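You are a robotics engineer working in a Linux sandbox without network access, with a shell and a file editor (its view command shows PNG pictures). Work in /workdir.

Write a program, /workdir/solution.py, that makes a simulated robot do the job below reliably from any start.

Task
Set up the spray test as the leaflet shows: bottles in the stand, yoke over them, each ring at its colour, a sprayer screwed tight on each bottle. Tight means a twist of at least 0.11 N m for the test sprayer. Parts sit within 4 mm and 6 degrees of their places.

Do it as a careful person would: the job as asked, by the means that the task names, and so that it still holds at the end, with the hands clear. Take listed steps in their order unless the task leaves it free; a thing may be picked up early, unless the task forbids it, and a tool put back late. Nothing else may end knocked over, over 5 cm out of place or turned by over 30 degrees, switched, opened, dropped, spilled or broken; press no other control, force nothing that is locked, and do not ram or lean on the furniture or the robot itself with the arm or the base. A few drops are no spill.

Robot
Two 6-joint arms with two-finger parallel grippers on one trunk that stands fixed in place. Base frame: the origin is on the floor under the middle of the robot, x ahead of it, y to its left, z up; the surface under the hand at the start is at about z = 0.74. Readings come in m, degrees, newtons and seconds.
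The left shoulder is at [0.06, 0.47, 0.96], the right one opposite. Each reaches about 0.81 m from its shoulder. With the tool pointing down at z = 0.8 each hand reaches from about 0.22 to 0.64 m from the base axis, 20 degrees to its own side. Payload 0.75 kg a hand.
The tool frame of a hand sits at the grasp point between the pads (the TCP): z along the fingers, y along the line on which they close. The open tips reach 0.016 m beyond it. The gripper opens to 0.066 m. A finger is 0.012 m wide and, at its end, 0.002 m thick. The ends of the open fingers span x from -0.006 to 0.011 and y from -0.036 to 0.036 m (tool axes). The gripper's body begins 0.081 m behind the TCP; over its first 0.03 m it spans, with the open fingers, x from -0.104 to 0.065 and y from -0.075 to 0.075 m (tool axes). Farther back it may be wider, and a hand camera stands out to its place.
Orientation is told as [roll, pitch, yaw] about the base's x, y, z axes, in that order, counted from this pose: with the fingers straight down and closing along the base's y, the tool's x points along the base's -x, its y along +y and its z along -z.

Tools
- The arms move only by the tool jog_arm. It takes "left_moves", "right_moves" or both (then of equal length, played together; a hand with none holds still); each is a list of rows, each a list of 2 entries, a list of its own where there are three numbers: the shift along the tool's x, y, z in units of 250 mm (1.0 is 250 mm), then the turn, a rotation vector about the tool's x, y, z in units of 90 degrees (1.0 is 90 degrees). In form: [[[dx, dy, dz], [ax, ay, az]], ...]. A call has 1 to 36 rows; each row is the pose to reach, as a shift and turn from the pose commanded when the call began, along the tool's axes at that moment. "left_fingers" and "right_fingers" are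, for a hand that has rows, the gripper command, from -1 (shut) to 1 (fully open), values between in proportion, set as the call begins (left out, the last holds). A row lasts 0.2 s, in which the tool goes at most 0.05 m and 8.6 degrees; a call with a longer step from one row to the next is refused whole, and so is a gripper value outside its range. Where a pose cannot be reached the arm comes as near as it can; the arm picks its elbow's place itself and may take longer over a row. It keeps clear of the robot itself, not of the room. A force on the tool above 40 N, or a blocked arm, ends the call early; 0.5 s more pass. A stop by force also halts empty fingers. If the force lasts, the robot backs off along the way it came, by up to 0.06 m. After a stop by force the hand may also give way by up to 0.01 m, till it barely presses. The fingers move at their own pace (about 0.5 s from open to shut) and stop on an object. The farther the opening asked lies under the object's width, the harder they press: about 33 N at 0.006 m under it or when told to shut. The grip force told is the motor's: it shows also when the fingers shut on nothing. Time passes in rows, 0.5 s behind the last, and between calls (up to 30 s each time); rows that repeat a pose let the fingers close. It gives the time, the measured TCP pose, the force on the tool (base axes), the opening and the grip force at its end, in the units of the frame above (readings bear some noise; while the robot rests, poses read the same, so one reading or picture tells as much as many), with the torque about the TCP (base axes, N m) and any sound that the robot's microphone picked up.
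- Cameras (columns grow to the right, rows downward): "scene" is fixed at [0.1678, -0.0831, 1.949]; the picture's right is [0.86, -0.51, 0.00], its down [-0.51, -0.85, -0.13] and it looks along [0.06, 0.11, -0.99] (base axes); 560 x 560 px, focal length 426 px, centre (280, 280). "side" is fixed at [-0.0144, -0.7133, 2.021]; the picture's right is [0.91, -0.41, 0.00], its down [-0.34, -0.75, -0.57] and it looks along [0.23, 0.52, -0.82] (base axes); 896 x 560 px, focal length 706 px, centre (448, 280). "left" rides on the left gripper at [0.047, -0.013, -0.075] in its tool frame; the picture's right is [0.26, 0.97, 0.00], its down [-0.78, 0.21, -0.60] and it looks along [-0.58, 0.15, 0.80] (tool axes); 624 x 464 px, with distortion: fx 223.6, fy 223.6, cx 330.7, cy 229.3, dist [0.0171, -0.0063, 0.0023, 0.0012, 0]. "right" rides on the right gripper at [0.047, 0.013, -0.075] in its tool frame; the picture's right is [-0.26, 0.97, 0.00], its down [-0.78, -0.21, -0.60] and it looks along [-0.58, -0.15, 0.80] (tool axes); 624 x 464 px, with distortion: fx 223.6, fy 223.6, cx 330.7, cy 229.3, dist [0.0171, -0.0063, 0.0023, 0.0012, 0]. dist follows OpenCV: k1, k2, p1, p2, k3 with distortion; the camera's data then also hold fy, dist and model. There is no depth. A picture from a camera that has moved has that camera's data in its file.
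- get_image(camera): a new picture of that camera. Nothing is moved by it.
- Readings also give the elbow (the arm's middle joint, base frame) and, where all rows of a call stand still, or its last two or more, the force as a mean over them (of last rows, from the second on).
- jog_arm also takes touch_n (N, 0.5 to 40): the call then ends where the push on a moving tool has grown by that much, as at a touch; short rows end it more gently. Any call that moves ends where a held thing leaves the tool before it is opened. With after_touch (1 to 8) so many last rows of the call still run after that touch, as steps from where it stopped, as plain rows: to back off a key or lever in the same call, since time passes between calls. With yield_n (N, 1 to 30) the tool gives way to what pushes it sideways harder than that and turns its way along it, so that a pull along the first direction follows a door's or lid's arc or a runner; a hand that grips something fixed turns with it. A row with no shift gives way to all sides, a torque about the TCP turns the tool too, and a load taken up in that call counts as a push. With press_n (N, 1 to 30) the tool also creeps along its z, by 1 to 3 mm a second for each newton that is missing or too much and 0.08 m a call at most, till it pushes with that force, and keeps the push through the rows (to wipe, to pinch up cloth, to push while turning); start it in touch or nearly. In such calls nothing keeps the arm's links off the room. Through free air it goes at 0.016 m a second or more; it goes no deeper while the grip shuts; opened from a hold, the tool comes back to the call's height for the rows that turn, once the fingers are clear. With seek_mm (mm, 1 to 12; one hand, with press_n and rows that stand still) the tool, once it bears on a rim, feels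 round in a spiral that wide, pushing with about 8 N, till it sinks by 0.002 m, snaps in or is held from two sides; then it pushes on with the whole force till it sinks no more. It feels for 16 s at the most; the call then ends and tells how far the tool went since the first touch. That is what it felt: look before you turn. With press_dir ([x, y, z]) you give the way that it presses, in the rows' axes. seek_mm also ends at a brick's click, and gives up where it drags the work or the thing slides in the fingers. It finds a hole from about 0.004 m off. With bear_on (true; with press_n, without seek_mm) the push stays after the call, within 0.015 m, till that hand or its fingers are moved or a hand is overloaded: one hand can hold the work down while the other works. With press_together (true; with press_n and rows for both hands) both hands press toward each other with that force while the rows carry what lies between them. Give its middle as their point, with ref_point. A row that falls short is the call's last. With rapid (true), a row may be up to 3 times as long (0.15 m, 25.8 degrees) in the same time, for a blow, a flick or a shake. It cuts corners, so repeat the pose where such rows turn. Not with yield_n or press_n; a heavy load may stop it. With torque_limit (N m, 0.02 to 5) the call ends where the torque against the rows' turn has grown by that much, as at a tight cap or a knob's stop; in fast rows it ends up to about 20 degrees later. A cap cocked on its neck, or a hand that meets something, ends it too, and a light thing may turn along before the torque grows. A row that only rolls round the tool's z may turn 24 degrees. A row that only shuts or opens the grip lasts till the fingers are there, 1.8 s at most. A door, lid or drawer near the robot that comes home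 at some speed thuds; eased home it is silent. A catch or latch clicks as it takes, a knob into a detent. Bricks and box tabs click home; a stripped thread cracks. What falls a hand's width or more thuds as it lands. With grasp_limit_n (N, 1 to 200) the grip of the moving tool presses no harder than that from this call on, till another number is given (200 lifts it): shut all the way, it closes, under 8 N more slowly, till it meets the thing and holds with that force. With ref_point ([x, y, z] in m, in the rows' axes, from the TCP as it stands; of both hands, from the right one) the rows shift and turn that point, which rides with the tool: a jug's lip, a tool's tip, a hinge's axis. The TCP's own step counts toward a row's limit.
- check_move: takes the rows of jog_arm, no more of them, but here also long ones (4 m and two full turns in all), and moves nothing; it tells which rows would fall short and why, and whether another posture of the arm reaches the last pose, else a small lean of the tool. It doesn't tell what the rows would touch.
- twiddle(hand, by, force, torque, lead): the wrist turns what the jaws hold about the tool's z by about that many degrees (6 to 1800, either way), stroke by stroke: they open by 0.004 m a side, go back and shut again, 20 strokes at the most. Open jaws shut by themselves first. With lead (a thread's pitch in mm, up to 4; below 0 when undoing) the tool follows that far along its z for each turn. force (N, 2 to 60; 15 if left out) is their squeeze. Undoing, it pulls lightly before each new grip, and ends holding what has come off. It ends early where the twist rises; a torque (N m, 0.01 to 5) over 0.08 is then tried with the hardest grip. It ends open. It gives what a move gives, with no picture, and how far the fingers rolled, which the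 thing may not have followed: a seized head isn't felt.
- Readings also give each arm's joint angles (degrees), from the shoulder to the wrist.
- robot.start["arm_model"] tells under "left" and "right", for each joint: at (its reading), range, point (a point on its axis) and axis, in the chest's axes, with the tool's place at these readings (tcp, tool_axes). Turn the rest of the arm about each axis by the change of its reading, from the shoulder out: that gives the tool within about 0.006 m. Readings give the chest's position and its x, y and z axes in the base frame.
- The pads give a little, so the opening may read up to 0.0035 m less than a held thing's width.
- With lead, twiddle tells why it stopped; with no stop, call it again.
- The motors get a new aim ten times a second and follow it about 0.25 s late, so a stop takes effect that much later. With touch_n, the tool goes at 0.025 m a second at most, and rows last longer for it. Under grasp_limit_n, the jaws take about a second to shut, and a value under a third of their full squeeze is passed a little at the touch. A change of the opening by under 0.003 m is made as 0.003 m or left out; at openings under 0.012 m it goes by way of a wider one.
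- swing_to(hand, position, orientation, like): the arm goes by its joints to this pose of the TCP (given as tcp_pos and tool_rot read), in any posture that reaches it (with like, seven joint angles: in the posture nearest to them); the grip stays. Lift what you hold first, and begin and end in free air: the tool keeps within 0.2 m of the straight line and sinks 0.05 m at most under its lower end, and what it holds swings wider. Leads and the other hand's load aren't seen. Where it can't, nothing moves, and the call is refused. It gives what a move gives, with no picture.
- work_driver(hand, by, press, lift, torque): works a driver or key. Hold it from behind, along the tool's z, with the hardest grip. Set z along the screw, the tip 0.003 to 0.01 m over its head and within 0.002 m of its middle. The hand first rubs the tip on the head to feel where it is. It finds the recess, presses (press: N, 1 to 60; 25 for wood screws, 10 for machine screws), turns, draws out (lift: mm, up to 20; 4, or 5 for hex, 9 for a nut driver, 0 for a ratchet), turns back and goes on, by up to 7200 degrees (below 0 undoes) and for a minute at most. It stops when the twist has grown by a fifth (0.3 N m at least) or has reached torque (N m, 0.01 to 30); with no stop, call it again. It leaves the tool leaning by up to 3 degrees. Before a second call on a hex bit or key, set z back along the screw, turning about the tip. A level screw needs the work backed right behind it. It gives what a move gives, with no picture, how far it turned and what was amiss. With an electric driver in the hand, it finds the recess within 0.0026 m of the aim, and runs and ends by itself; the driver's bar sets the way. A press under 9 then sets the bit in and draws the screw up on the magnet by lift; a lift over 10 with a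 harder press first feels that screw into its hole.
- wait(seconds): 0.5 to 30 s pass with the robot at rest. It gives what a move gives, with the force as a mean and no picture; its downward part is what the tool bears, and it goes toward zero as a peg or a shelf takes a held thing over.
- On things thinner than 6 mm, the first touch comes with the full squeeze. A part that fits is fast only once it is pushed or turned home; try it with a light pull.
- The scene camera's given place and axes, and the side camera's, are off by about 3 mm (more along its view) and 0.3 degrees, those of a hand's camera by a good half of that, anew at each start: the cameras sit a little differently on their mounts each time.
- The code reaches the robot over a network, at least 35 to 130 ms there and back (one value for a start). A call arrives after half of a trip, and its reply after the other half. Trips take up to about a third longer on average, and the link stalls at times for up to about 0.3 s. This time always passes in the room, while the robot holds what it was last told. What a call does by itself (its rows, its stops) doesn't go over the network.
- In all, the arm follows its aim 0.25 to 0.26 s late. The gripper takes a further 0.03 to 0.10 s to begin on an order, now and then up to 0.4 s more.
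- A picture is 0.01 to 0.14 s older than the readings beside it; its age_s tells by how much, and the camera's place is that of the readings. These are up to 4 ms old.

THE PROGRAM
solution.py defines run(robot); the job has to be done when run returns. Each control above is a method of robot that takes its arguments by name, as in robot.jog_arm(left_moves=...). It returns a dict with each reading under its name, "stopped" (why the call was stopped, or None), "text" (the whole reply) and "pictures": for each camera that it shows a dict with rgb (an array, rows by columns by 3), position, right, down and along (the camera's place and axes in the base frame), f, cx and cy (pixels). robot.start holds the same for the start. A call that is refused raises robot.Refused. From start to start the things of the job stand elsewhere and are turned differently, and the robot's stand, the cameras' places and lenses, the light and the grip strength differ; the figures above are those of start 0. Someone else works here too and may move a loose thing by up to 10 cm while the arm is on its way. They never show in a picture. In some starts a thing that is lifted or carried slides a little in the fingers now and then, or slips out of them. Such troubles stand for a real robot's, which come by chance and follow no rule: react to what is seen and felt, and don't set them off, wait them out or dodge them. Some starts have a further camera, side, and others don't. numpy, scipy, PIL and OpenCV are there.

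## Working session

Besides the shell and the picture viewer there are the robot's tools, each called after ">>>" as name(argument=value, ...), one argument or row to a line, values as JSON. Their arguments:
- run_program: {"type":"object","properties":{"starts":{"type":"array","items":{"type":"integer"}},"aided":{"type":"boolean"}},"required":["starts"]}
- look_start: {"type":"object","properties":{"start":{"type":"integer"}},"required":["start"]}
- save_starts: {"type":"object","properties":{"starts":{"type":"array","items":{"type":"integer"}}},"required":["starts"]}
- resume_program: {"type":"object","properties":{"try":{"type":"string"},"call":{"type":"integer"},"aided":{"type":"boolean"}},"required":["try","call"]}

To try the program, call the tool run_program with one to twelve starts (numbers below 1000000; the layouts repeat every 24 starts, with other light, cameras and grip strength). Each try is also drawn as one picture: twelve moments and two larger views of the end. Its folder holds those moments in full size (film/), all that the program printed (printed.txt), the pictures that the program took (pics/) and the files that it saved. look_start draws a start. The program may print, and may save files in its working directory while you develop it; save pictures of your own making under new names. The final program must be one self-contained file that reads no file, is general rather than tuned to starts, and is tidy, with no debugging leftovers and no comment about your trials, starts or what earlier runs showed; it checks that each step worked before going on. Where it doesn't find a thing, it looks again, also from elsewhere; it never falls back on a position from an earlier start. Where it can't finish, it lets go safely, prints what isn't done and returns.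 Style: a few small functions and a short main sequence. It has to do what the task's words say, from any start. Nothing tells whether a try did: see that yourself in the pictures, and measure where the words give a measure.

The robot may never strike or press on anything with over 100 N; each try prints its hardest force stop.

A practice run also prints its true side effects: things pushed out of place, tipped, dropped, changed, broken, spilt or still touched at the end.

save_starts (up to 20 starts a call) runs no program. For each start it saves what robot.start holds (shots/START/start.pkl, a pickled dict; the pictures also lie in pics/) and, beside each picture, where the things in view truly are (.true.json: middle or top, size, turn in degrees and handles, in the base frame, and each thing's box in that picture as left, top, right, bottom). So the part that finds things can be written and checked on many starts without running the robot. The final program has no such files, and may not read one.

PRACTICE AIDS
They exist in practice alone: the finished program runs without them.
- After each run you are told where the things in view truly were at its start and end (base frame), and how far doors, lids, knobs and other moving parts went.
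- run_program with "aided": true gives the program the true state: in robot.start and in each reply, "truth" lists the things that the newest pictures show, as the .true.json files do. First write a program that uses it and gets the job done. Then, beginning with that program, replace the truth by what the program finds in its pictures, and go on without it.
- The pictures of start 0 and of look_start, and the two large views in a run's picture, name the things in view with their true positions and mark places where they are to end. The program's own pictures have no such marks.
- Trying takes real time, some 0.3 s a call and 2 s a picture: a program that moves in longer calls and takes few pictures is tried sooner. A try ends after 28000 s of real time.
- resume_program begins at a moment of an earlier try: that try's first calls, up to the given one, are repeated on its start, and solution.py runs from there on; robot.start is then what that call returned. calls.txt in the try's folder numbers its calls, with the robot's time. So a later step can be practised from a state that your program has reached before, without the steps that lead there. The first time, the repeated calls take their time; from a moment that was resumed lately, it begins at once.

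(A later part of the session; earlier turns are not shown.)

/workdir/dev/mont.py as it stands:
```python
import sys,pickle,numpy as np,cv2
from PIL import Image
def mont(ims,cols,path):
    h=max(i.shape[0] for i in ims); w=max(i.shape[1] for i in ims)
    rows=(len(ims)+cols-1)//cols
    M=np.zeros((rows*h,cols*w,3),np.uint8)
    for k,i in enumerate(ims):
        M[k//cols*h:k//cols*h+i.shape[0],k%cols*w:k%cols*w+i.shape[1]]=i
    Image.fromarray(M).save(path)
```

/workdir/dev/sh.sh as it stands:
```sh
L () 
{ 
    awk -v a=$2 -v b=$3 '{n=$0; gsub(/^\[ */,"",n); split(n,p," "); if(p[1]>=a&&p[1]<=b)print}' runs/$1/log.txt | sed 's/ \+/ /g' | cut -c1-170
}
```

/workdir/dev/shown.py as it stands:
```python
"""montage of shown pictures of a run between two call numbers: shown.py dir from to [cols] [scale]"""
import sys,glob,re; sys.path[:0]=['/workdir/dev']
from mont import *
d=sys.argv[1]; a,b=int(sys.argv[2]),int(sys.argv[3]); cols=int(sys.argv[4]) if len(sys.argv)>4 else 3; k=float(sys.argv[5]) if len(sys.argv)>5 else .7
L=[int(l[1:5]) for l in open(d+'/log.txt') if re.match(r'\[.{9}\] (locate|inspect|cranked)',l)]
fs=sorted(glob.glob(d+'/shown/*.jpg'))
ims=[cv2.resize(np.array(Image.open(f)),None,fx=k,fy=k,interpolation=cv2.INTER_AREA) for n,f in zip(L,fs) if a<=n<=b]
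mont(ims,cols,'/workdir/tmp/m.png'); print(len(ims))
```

```bash
cd /workdir; export OMP_NUM_THREADS=1 OPENBLAS_NUM_THREADS=1; . dev/sh.sh; grep -E '===|SETBACK|setback|!!' runs/032_start131/log.txt | sed 's/ \+/ /g' | cut -c1-150; n=$(grep '=== move green ring' runs/032_start131/log.txt | tail -1 | sed 's/\[ *\([0-9]*\).*/\1/'); L 032_start131 $n $((n+30)); python dev/shown.py runs/032_start131 $n $((n+26)) 3 0.8
```

```text
[ 76 180] === move bottle red left grip 0 cost 0.8 tilt 0/0 [0.26 0.32 0.8 ] [0.44 0.09 0.75]
[ 96 256] === move bottle blue left grip 0 cost 0.7 tilt 0/0 [0.35 0.41 0.8 ] [0.44 0.19 0.75]
[ 115 289] === move bottle yellow left grip 0 cost 0.7 tilt 0/0 [0.34 0.51 0.8 ] [0.33 0.09 0.75]
[ 134 322] === move bottle green left grip 0 cost 0.7 tilt 0/0 [0.28 0.62 0.8 ] [0.33 0.19 0.75]
[ 154 362] === move yoke None left grip 0 cost 0.8 tilt 0/0 [0.55 0.47 0.76] [0.38 0.14 0.83]
[ 175 400] === move blue ring blue right grip 0 cost 4.8 tilt 0/0 [ 0.28 -0.25 0.75] [ 0.28 -0.07 0.74]
[ 197 446] === move blue ring blue left grip 0 cost 1.7 tilt 20/20 [ 0.3 -0.06 0.74] [0.44 0.19 0.84]
[ 222 502] === move red ring red left grip 0 cost 1.6 tilt 0/0 [ 0.26 -0.01 0.74] [0.44 0.09 0.84]
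[ 242 538] === move green ring green right grip 0 cost 2.7 tilt 38/38 [ 0.32 -0.35 0.75] [0.33 0.19 0.84]
[ 263 586] === move yellow ring yellow right grip 0 cost 1.8 tilt 20/20 [ 0.26 -0.13 0.75] [0.33 0.09 0.84]
[ 284 626] === move sprayer blue left grip 2 cost 5.4 tilt 90/90 [ 0.41 -0.14 0.84] [0.44 0.19 0.86]
[ 351 786] === move sprayer blue left grip 0 cost 0.9 tilt 14/15 [0.44 0.2 0.83] [0.44 0.19 0.86]
[ 428 935] === move sprayer red right grip 0 cost 1.8 tilt 45/45 [ 0.41 -0.08 0.84] [0.44 0.09 0.86]
[ 498 1081] === move sprayer green right grip 1 cost 3.0 tilt 27/70 [ 0.45 -0.34 0.76] [0.33 0.19 0.86]
[ 563 1220] === move sprayer yellow right grip 1 cost 5.3 tilt 3/0 [ 0.54 -0.23 0.76] [ 0.53 -0.38 0.76]
[ 582 1260] === move sprayer yellow right grip 2 cost 3.5 tilt 2/90 [ 0.54 -0.38 0.76] [0.33 0.09 0.86]
[ 242 538] locate red ring share 0.84 count 97 [ 1.37 -1.09 1.03] [ 0.72 -0.56 -1.34]
[ 242 538] === move green ring green right grip 0 cost 2.7 tilt 38/38 [ 0.32 -0.35 0.75] [0.33 0.19 0.84]
[ 245 550] locate green ring share 0.94 count 146 [-0.13 -0.28 -0.03] [-0.41 0.2 0.11]
[ 247 554] feel miss [-2.08 -0.76 0.32] [-0.05 0.17 -0.12] force [-0.3 -0.4 -0.5]
[ 248 556] feel miss [-1.66 -0.35 -0.2 ] [-0.03 0.07 -0.11] force [-1.3 -1.7 -0.7]
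[ 249 558] shut 35.5 lift 0.02
[ 251 560] inspect green ring share 0.93 count 134 width 35.5 slid [ 0.04 -1.72 0.31 1.96 -0.1 2.43]
[ 251 560] deliver goal cost 1.3 [0.33 0.19 0.84]
[ 256 576] inspect green ring share 0.93 count 137 width 35.5 slid [ 0.58 -0.29 0.1 -0.05 -1.82 -0.03]
[ 256 576] drift share 0.66 count 77 [-0.13 -0.21 -0.11]
[ 256 576] drift yoke share 0.87 count 187 [ 0.79 -0.65 -0.4 ]
[ 256 576] drift bottle share 0.93 count 45 [ 1. -0.58 0.2 ]
[ 256 576] offset [ 0.56 -0.73 -0.04] to mend [ 0.94 -1.02 0.31] [-1.66 0.62 0.01]
[ 258 580] feel miss [-0.2 -0.45 -3.29] [-0.22 0.09 0.11] force [ 2.5 3.1 -0.8]
[ 259 582] feel miss [-0.25 0.97 -2.89] [-0.12 0.15 0.21] force [ 1.8 3. -0.4]
[ 260 582] inspect green ring share 0.94 count 85 width 35.4 slid [ 0.49 0.27 -0.78 -0.34 -0.72 -0.65]
[ 260 582] lowered 0 [-0.79 0.32 -0.22] [ 0.56 -0.22 0.98]
[ 263 586] locate green ring share 0.97 count 96 [-0.83 -0.19 -0.25] [ 0.38 -0.39 -0.92]
[ 263 586] === move yellow ring yellow right grip 0 cost 1.8 tilt 20/20 [ 0.26 -0.13 0.75] [0.33 0.09 0.84]
[ 267 595] locate yellow ring share 0.81 count 144 [0.73 0.03 0.11] [-0.57 -0.52 0.05]
[ 269 599] feel miss [-0.23 -0.76 -0.62] [-0.13 0.04 0.04] force [ 1.2 0.3 -1.8]
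[ 270 601] feel miss [ 0.04 0.02 -0.52] [-0.18 0.12 0.09] force [ 0. 0.7 -1. ]
[ 271 602] shut 35.7 lift 0.02
7
```

View /workdir/tmp/m.png

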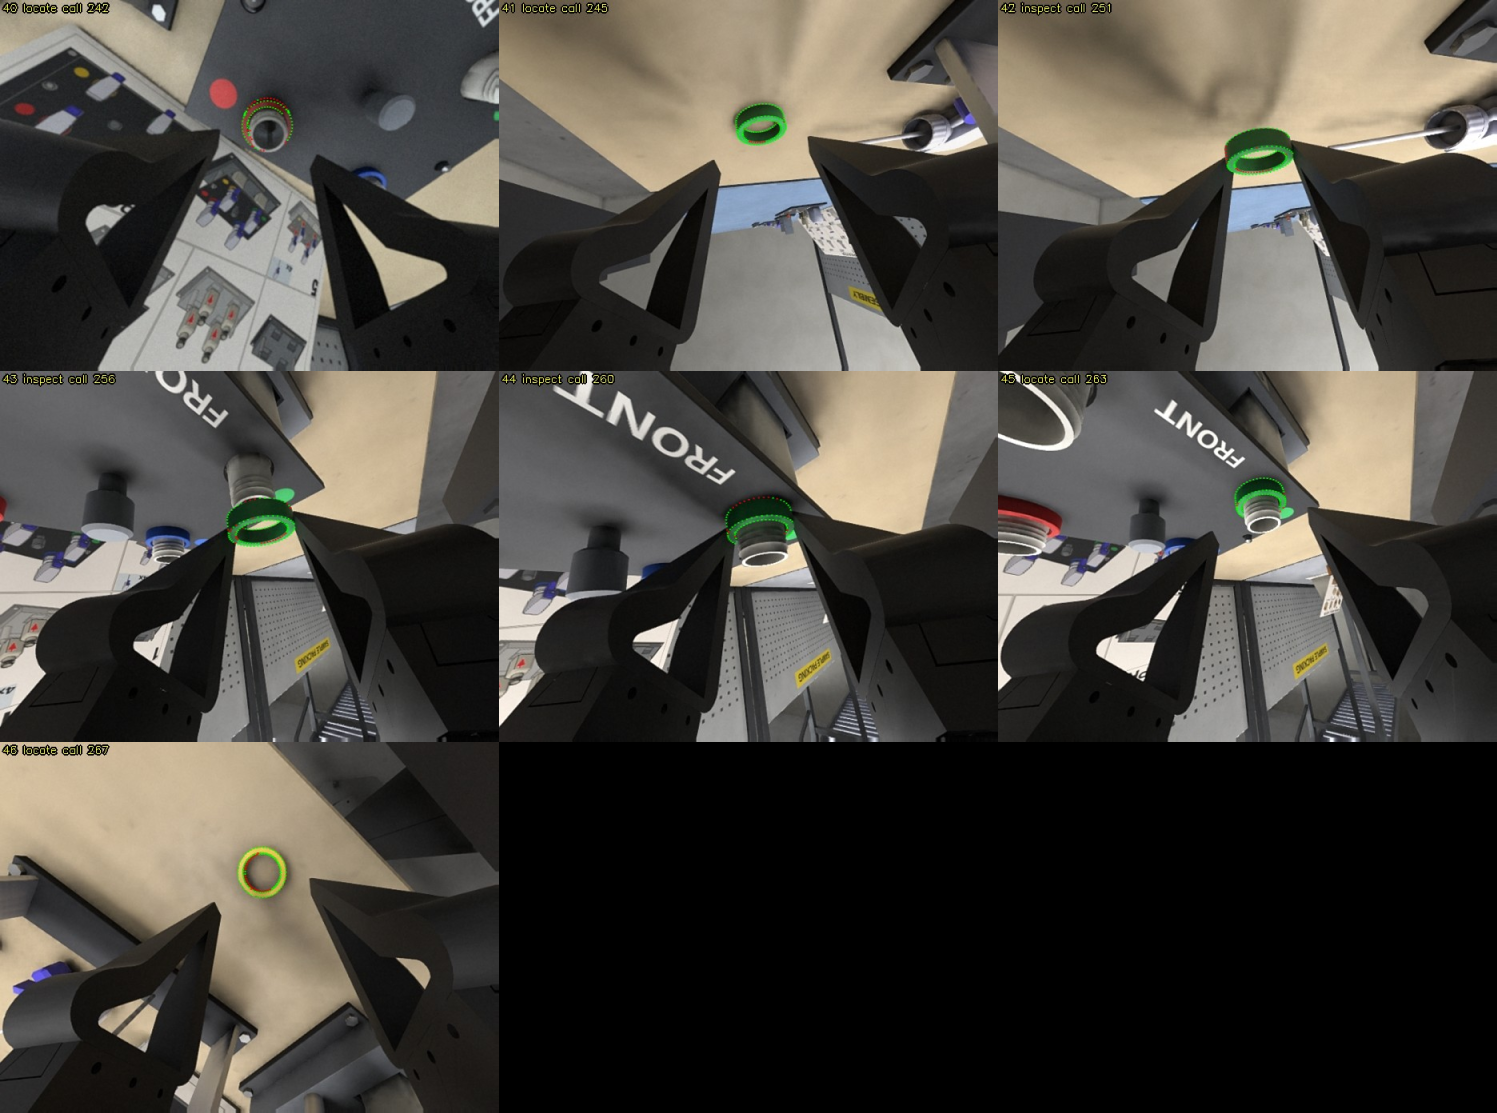

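```bash
cd /workdir; export OMP_NUM_THREADS=1 OPENBLAS_NUM_THREADS=1; . dev/sh.sh; L 032_start131 278 520 | grep -vE 'feel miss|  crank|^\[ [0-9]* [0-9]*\] crank [0-9]' | grep -vE 'drift (share|yoke|bottle)' | cut -c1-140; python dev/shown.py runs/032_start131 276 520 5 0.48
```

```text
[ 281 622] inspect yellow ring share 0.86 count 86 width 35.7 slid [ 0.69 0.04 -1.72 -1.24 0.29 -1.51]
[ 281 622] lowered 0 [-0.2 -2.03 3.71] [-1.69 -1.04 0.59]
[ 284 626] locate yellow ring share 0.95 count 94 [-0.81 -0.27 0.96] [ 0.77 -0.52 -0.23]
[ 284 626] === move sprayer blue left grip 2 cost 5.4 tilt 90/90 [ 0.41 -0.14 0.84] [0.44 0.19 0.86]
[ 290 653] locate sprayer share 0.69 count 340 [-0.23 0.36 0.01] [-1.04 -0.46 -0.12]
[ 294 661] shut 16.9 lift 0.10999999999999999
[ 296 665] inspect sprayer share 0.76 count 350 width 16.9 slid [ 1.24 -0.21 0.42 1.14 -0.44 -0.14]
[ 296 665] deliver goal cost 1.4 [0.44 0.19 0.86]
[ 302 688] inspect sprayer share 0.79 count 350 width 16.9 slid [ 0.21 -0.27 -0.05 -0.85 -2.72 0.1 ]
[ 302 688] drift blue ring share 0.00 count 0 [0. 0. 0.]
[ 302 688] offset [ 0.56 -0.34 -0.19] to mend [ 2.57 2.24 -2.03] [ 1.27 -0.18 2.66]
[ 308 701] lowered 0 [ 0.04 0.07 15.51] [-0.08 0.19 0.07]
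[ 309 701] inspect sprayer share 0.66 count 327 width 16.9 slid [ 0.24 0.01 -0.13 -0.49 -0.02 -0.52]
[ 309 701] drift blue ring share 0.92 count 86 [-0.11 0. 1.1 ]
[ 309 701] offset [0.58 0.56 1.49] to mend [1.7 1.23 0.53] [ 0.6 -0.84 0.05]
[ 312 706] inspect sprayer share 0.67 count 320 width 16.9 slid [-0.02 0.08 0.14 0.13 0.01 0.05]
[ 312 706] lowered 1 [0.27 0.27 3.38] [-0.03 -0. 0.08]
[ 315 711] locate sprayer share 0.65 count 333 [0.53 0.18 1.55] [-0.28 0.19 0.05]
[ 315 711] crank left tilt 0 yaw 120 idle 6 steps 109
[ 351 786] cranked 100 True share 0.58 gone 460 turned 452 lean 1.3 [ 1.03 0.1 -7.05]
[ 351 786] === move sprayer blue left grip 0 cost 0.9 tilt 14/15 [0.44 0.2 0.83] [0.44 0.19 0.86]
[ 355 794] locate sprayer share 0.58 count 155 [-0.48 1.18 0.71] [-0.56 1.05 2.16]
[ 359 802] shut 26.4 lift 0.11999999999999998
[ 361 806] inspect sprayer share 0.68 count 148 width 26.2 slid [ 4.61 -0.18 -4.58 0.34 -15.95 -2.93]
[ 361 806] deliver goal cost 10.3 [0.44 0.19 0.86]
[ 364 818] inspect sprayer share 0.69 count 147 width 26.2 slid [ 0.75 -0.47 -0.13 1.19 -4.97 -0.37]
[ 364 818] drift blue ring share 0.13 count 46 [0.76 0.06 0.09]
[ 364 818] offset [ 0.74 -0.53 0.14] to mend [-1.18 2.29 3.6 ] [ 3.37 3.17 -0.14]
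[ 370 830] lowered 0 [ 3.33 -1.19 21.28] [-0.38 -0.44 0.17]
[ 371 830] inspect sprayer share 0.80 count 138 width 26.2 slid [ 0.62 -0.23 2.24 0.76 13.32 2.51]
[ 371 830] drift blue ring share 0.65 count 20 [-0.63 1.86 -0.19]
[ 371 830] offset [-0.63 1.86 -0.19] to mend [ 5.52 -2.07 -4.84] [ -6.03 -11.29 1.85]
[ 373 836] peck [ 1.26 -0.34 0. ] short 18.6
[ 375 840] peck [-0.77 1.21 0. ] short 18.5
[ 377 843] peck [-0.27 -1.56 0. ] short 19.1
[ 380 846] inspect sprayer share 0.73 count 182 width 26.2 slid [-1.73 0.55 0.39 -2.36 11.94 0.92]
[ 380 846] lowered 1 [-3.62 4.99 20.21] [ 7.68 8.16 -0.2 ]
[ 381 846] inspect sprayer share 0.73 count 184 width 26.2 slid [-0.18 0.02 0.06 0. 0.14 -0.04]
[ 381 846] drift blue ring share 0.40 count 67 [1.51 1.37 0.15]
[ 381 846] offset [0.99 1.52 0.92] to mend [ 4.52 -3.42 -3.38] [-7.74 -8.29 0.17]
[ 383 852] peck [1.36 1.05 0. ] short 17.5
[ 385 856] peck [-1.85 0.16 0. ] short 17.6
[ 387 860] peck [ 1.35 -1.47 0. ] short 17.3
[ 390 863] inspect sprayer share 0.70 count 166 width 26.2 slid [-0.65 -0.31 -0.88 -0.06 9.57 0.3 ]
[ 390 863] lowered 1 [-2.27 2.1 19.58] [ 4.54 7.58 -0.16]
[ 391 863] inspect sprayer share 0.72 count 167 width 26.2 slid [-1.47 0.25 1.28 0.29 0.13 -0.51]
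[ 391 863] drift blue ring share 0.23 count 92 [-0.28 0.5 -0.22]
[ 391 863] offset [ 0. 0.31 -0.01] to mend [ 0.96 -0.74 -2.9 ] [-4.19 -7.95 -0.18]
[ 393 868] peck [-0. 2.14 0. ] short 18.2
[ 395 872] peck [-1.54 -1.68 0. ] short 18.1
[ 397 876] peck [2.41 0.22 0. ] short 17.9
[ 400 879] inspect sprayer share 0.75 count 157 width 26.2 slid [ 0.1 -0.39 -3.79 -1.26 5.81 -1.21]
[ 400 879] lowered 1 [-1.58 1.14 21.25] [2.76 3.9 1.69]
[ 401 879] inspect sprayer share 0.79 count 161 width 26.2 slid [-0.03 -0.25 0.11 0.38 0.09 1.2 ]
[ 401 879] drift blue ring share 0.25 count 93 [ 0.85 -0.42 0.67]
[ 401 879] offset [-0.2 0.33 -0.48] to mend [ 1.33 -0.83 -5.66] [-3.1 -3.81 -0.47]
[ 403 885] peck [-2.03 1.55 0. ] short 20.0
[ 405 888] peck [ 0.48 -2.66 0. ] short 20.3
[ 407 892] peck [1.52 2.4 0. ] short 19.8
[ 410 895] inspect sprayer share 0.77 count 161 width 26.2 slid [-1.84 0.52 2.4 1.05 10.24 0.25]
[ 410 895] lowered 1 [ 0.45 2.11 19.59] [ 3.78 8.06 -0.97]
[ 411 900] deliver goal cost 0.9 [0.44 0.19 0.86]
[ 415 908] inspect sprayer share 0.61 count 211 width 26.2 slid [ 2.25 0.21 0.52 -0.17 -1.69 -0.94]
[ 415 908] drift blue ring share 0.00 count 0 [0. 0. 0.]
[ 415 908] offset [0. 0. 0.] to mend [ 0.09 -0.73 2.87] [-0.75 1.65 -0.72]
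[ 421 925] lowered 0 [ 0.99 -0.1 18.05] [-0.06 -0.26 -0.16]
[ 422 925] inspect sprayer share 0.74 count 163 width 26.2 slid [-0.32 -0.1 0.25 -0.24 -7.37 -0.03]
[ 422 925] drift blue ring share 0.22 count 90 [ 0.67 -0.45 0.21]
[ 422 925] offset [0. 0. 0.] to mend [-6.26 -3.27 -3.22] [-3.68 6.62 0.01]
[ 425 930] inspect sprayer share 0.73 count 182 width 26.2 slid [ 0.45 -0.69 -3.37 -0.93 -2.34 0.25]
[ 425 930] lowered 1 [0.7 1.66 3.96] [ 1.95 -1.89 0.68]
[ 428 935] locate sprayer share 0.75 count 203 [-1.9 -0.29 -3.21] [ 0.68 -0.46 -0.08]
[ 428 935] === move sprayer red right grip 0 cost 1.8 tilt 45/45 [ 0.41 -0.08 0.84] [0.44 0.09 0.86]
[ 434 954] locate sprayer share 0.76 count 248 [-0.74 -0.15 0.6 ] [-0.19 -0.2 -0.29]
[ 438 962] shut 26.3 lift 0.10999999999999999
[ 440 966] inspect sprayer share 0.86 count 228 width 26.3 slid [-0.18 -1.41 0.39 0.09 0.36 1.41]
[ 440 966] deliver goal cost 1.1 [0.44 0.09 0.86]
[ 444 976] inspect sprayer share 0.87 count 236 width 26.3 slid [-0.03 -0.32 0.22 0.77 0.01 0.14]
[ 444 976] drift red ring share 0.00 count 0 [0. 0. 0.]
[ 444 976] offset [-0.12 0. -0.07] to mend [-0.23 -0.81 2.01] [0.24 0.2 0.34]
[ 450 987] lowered 0 [ 0.66 0.36 15.98] [ 0.08 -0.05 -0.19]
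[ 451 987] inspect sprayer share 0.86 count 231 width 26.3 slid [ 0.07 0.14 -0.07 -0.44 0.06 -0.02]
[ 451 987] drift red ring share 1.00 count 41 [ 0.14 -0.1 -0.1 ]
[ 451 987] offset [ 0.28 -0.01 -0.17] to mend [ 0.36 -0.97 -0.46] [-0.31 -0.2 -0.18]
[ 453 991] peck [1.13 0.64 0. ] short 8.6
[ 456 994] inspect sprayer share 0.84 count 231 width 26.3 slid [-0.13 -0.04 -0.01 0. 0.98 0.06]
[ 456 994] lowered 1 [0.09 0.92 0.1 ] [-0.41 0.9 0.08]
[ 459 998] locate sprayer share 0.81 count 233 [-0.06 -0.25 0.45] [-0.04 0.76 0.22]
[ 459 998] crank left tilt 16 yaw -142 idle 6 steps 109
[ 498 1081] cranked 104 True share 0.65 gone 465 turned 452 lean 0.5 [-0.1 1.13 -3.12]
[ 498 1081] === move sprayer green right grip 1 cost 3.0 tilt 27/70 [ 0.45 -0.34 0.76] [0.33 0.19 0.86]
[ 502 1094] locate sprayer share 0.81 count 297 [ 0.39 -0.56 -0.23] [ 0.22 -0.25 -0.1 ]
[ 506 1101] shut 30.2 lift 0.02
[ 508 1103] inspect sprayer share 0.82 count 217 width 30.2 slid [-0.47 -0.47 0.23 0.1 -0.33 -1.65]
[ 508 1103] deliver goal cost 1.9 [0.33 0.19 0.86]
[ 513 1120] inspect sprayer share 0.80 count 231 width 30.2 slid [ 2.16 -0.09 0.49 -0.76 4.62 1.13]
[ 513 1120] drift green ring share 0.00 count 0 [0. 0. 0.]
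[ 513 1120] offset [ 0.16 0.33 -0.43] to mend [0.54 1.48 2.13] [ 1.77 -4.46 -0.35]
[ 519 1132] lowered 0 [-0.19 0.39 16.63] [ 0.21 -0.02 0.01]
[ 520 1132] inspect sprayer share 0.71 count 176 width 30.2 slid [ 0.27 0.05 -0.18 0.69 -0.24 0.25]
[ 520 1132] drift green ring share 0.24 count 74 [-0.65 0.5 0.53]
[ 520 1132] offset [ 0.83 0.03 -0.39] to mend [ 1.44 -0.8 -1.25] [-0.45 0.16 0.61]
36
```

View /workdir/tmp/m.png

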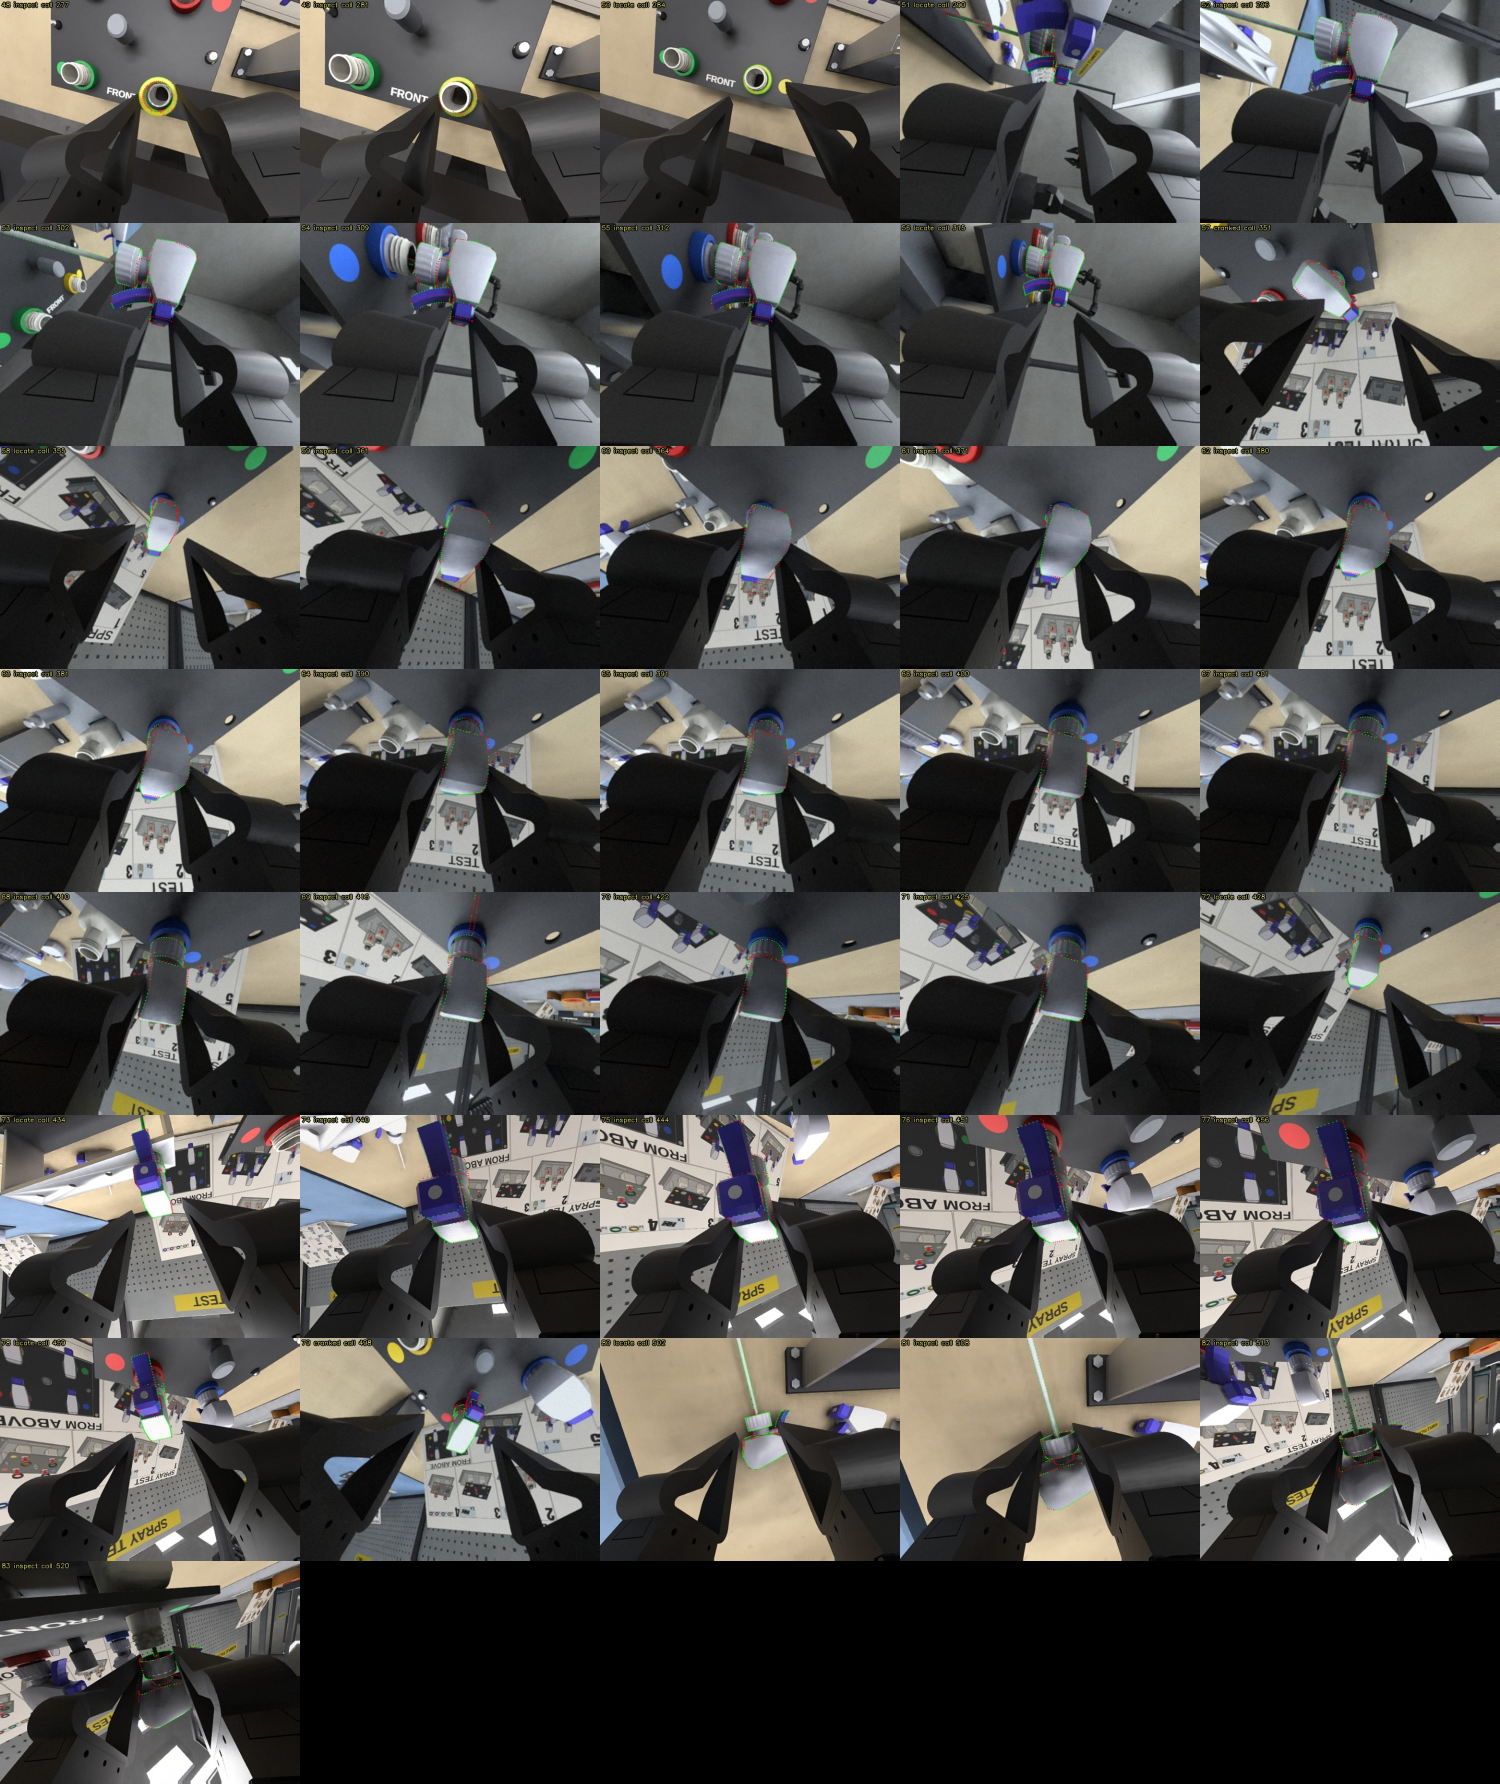

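```bash
cd /workdir; export OMP_NUM_THREADS=1 OPENBLAS_NUM_THREADS=1; . dev/sh.sh; grep -E '===|SETBACK|setback|stopped in|deliver' runs/032_start138/log.txt | grep -v 'stopped stopped' | sed 's/ \+/ /g' | cut -c1-150 | tail -42; python - <<'E'
import re,glob,numpy as np
np.set_printoptions(precision=2,suppress=True,linewidth=160)
S=[];C=[]
for f in sorted(glob.glob('runs/0[23][0-9]_start*/log.txt')):
    if int(f[5:8])<30 or 'start37' in f or '031_start34' in f: continue
    for l in open(f):
        m=re.search(r'\[\s*(\d+).*drift (.* ring) share (\S+) count (\d+)',l)
        if m and int(m[4])>=30:
            S.append(float(m[3]))
            if S[-1]<.55: print(f[5:17],m[1],m[2],m[3],m[4])
        m=re.search(r'\[\s*(\d+).*cranked \d+ (\w+) share (\S+) gone (\S+) turned (\S+) lean (\S+) \[(.*)\]',l)
        if m: C.append([float(m[3]),float(m[4]),float(m[5]),float(m[6]),*map(float,m[7].split())])
print(len(S)); C=np.array(C); print(len(C)); print(np.percentile(C,[0,2,10,50,90,98,100],axis=0))
E
```

```text
[ 102 249] deliver goal cost 0.5 [0.54 0.14 0.75]
[ 114 272] === move bottle yellow left grip 0 cost 0.9 tilt 15/15 [0.37 0.28 0.8 ] [0.43 0.03 0.75]
[ 122 286] deliver goal cost 0.5 [0.43 0.03 0.75]
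[ 133 307] === move bottle green left grip 0 cost 0.7 tilt 0/0 [0.37 0.5 0.8 ] [0.43 0.14 0.75]
[ 142 324] deliver goal cost 0.4 [0.43 0.14 0.75]
[ 153 343] === move yoke None left grip 0 cost 0.9 tilt 15/15 [0.55 0.36 0.76] [0.49 0.09 0.83]
[ 163 360] deliver goal cost 0.5 [0.49 0.09 0.83]
[ 174 380] === move blue ring blue right grip 0 cost 4.6 tilt 10/10 [ 0.35 -0.28 0.75] [0.33 0.05 0.74]
[ 184 406] deliver spot cost 3.7 [0.33 0.05 0.74]
[ 195 426] === move blue ring blue left grip 0 cost 1.6 tilt 10/10 [0.33 0.05 0.74] [0.54 0.14 0.84]
[ 207 457] deliver goal cost 0.8 [0.54 0.14 0.84]
[ 218 476] === move red ring red right grip 0 cost 3.0 tilt 38/38 [ 0.34 -0.08 0.75] [0.54 0.03 0.84]
[ 228 502] deliver goal cost 0.9 [0.54 0.03 0.84]
[ 239 521] === move sprayer ASIDE right grip 4 cost 11.2 tilt 44/40 [ 0.45 -0.35 0.76] [0.36 0.22 0.76]
[ 249 544] deliver back cost inf [ 0.46 -0.34 0.76]
[ 259 577] !! call 259 stopped in row 7 (right hand): the force on the tool passed its limit at 40 N (the readings are from after the stop); the comma
[ 259 577] setback the right arm was stopped: stopped in row 7 (right hand): the force on the tool passed its limit at 40 N (the readings are from aft
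[ 261 580] deliver back cost inf [ 0.46 -0.34 0.76]
[ 270 601] !! call 270 stopped in row 5 (right hand): the force on the tool passed its limit at 40 N (the readings are from after the stop); the comma
[ 270 601] setback the right arm was stopped: stopped in row 5 (right hand): the force on the tool passed its limit at 40 N (the readings are from aft
[ 272 605] deliver back cost inf [ 0.46 -0.34 0.76]
[ 281 626] !! call 281 stopped in row 6 (right hand): the force on the tool passed its limit at 42 N (the readings are from after the stop); the comma
[ 281 626] setback the right arm was stopped: stopped in row 6 (right hand): the force on the tool passed its limit at 42 N (the readings are from aft
[ 283 630] deliver back cost 10.5 [ 0.46 -0.34 0.76]
[ 293 652] !! call 293 stopped in row 4 (right hand): the force on the tool passed its limit at 55 N (the readings are from after the stop); the comma
[ 293 652] setback the right arm was stopped: stopped in row 4 (right hand): the force on the tool passed its limit at 55 N (the readings are from aft
[ 295 656] SETBACK the sprayer cannot be put down
[ 303 671] !! call 303 stopped in row 4 (right hand): the force on the tool passed its limit at 58 N (the readings are from after the stop); the comma
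[ 319 706] === move green ring green right grip 0 cost 2.8 tilt 38/38 [ 0.43 -0.4 0.75] [0.43 0.14 0.84]
[ 328 723] deliver goal cost 1.4 [0.43 0.14 0.84]
[ 339 745] === move sprayer ASIDE left grip 4 cost 8.1 tilt 43/60 [ 0.41 -0.19 0.78] [0.43 0.38 0.76]
[ 351 778] deliver spot cost 5.0 [0.54 0.58 0.76]
[ 363 805] === move yellow ring yellow right grip 0 cost 1.8 tilt 20/20 [ 0.42 -0.21 0.75] [0.43 0.03 0.84]
[ 374 831] deliver goal cost 0.8 [0.43 0.03 0.84]
[ 385 853] === move sprayer blue left grip 1 cost 2.7 tilt 11/80 [0.53 0.57 0.76] [0.54 0.14 0.86]
[ 395 876] deliver goal cost 1.7 [0.54 0.14 0.86]
[ 465 1007] === move sprayer red right grip 0 cost 2.2 tilt 45/45 [ 0.51 -0.25 0.84] [0.54 0.03 0.86]
[ 476 1034] deliver goal cost 1.7 [0.54 0.03 0.86]
[ 576 1234] === move sprayer green right grip 1 cost 3.1 tilt 19/80 [ 0.4 -0.07 0.76] [0.43 0.14 0.86]
[ 586 1253] deliver goal cost 1.8 [0.43 0.14 0.86]
[ 642 1369] === move sprayer yellow right grip 2 cost 4.1 tilt 9/90 [ 0.46 -0.37 0.75] [0.43 0.03 0.86]
[ 653 1395] deliver goal cost 1.4 [0.43 0.03 0.86]
032_start131 364 blue ring 0.13 46
032_start131 381 blue ring 0.40 67
032_start131 391 blue ring 0.23 92
032_start131 401 blue ring 0.25 93
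032_start131 422 blue ring 0.22 90
032_start131 520 green ring 0.24 74
128
95
[[  0.58   0.     2.     0.    -1.33  -1.79  -7.05]
 [  0.62  22.6   19.08   0.09  -1.01  -0.94  -4.84]
 [  0.65 430.   435.2    0.2   -0.72  -0.48  -4.32]
 [  0.72 455.   451.     0.6    0.05   0.05  -3.56]
 [  0.79 460.   453.     1.3    0.56   0.63  -2.02]
 [  0.86 466.2  454.12   1.51   1.15   1.13   0.02]
 [  0.9  480.   456.     1.8    1.41   1.39   1.08]]
```

```bash
cd /workdir; wc -l src/*; ls runs | tail -15
```

```text
      0 src/__pycache__
    130 src/a_core.py
    132 src/b_shapes.py
    315 src/c_vision.py
    250 src/d_arm.py
    211 src/e_cell.py
    123 src/f_find.py
    300 src/g_plan.py
    290 src/h_move.py
    101 src/i_screw.py
    128 src/j_main.py
   1980 total
031_start49
031_start50
031_start51
031_start52
031_start53
032_start126
032_start130
032_start131
032_start133
032_start135
032_start137
032_start138
032_start140
032_start141
032_start143wc: src/__pycache__: Is a directory
```

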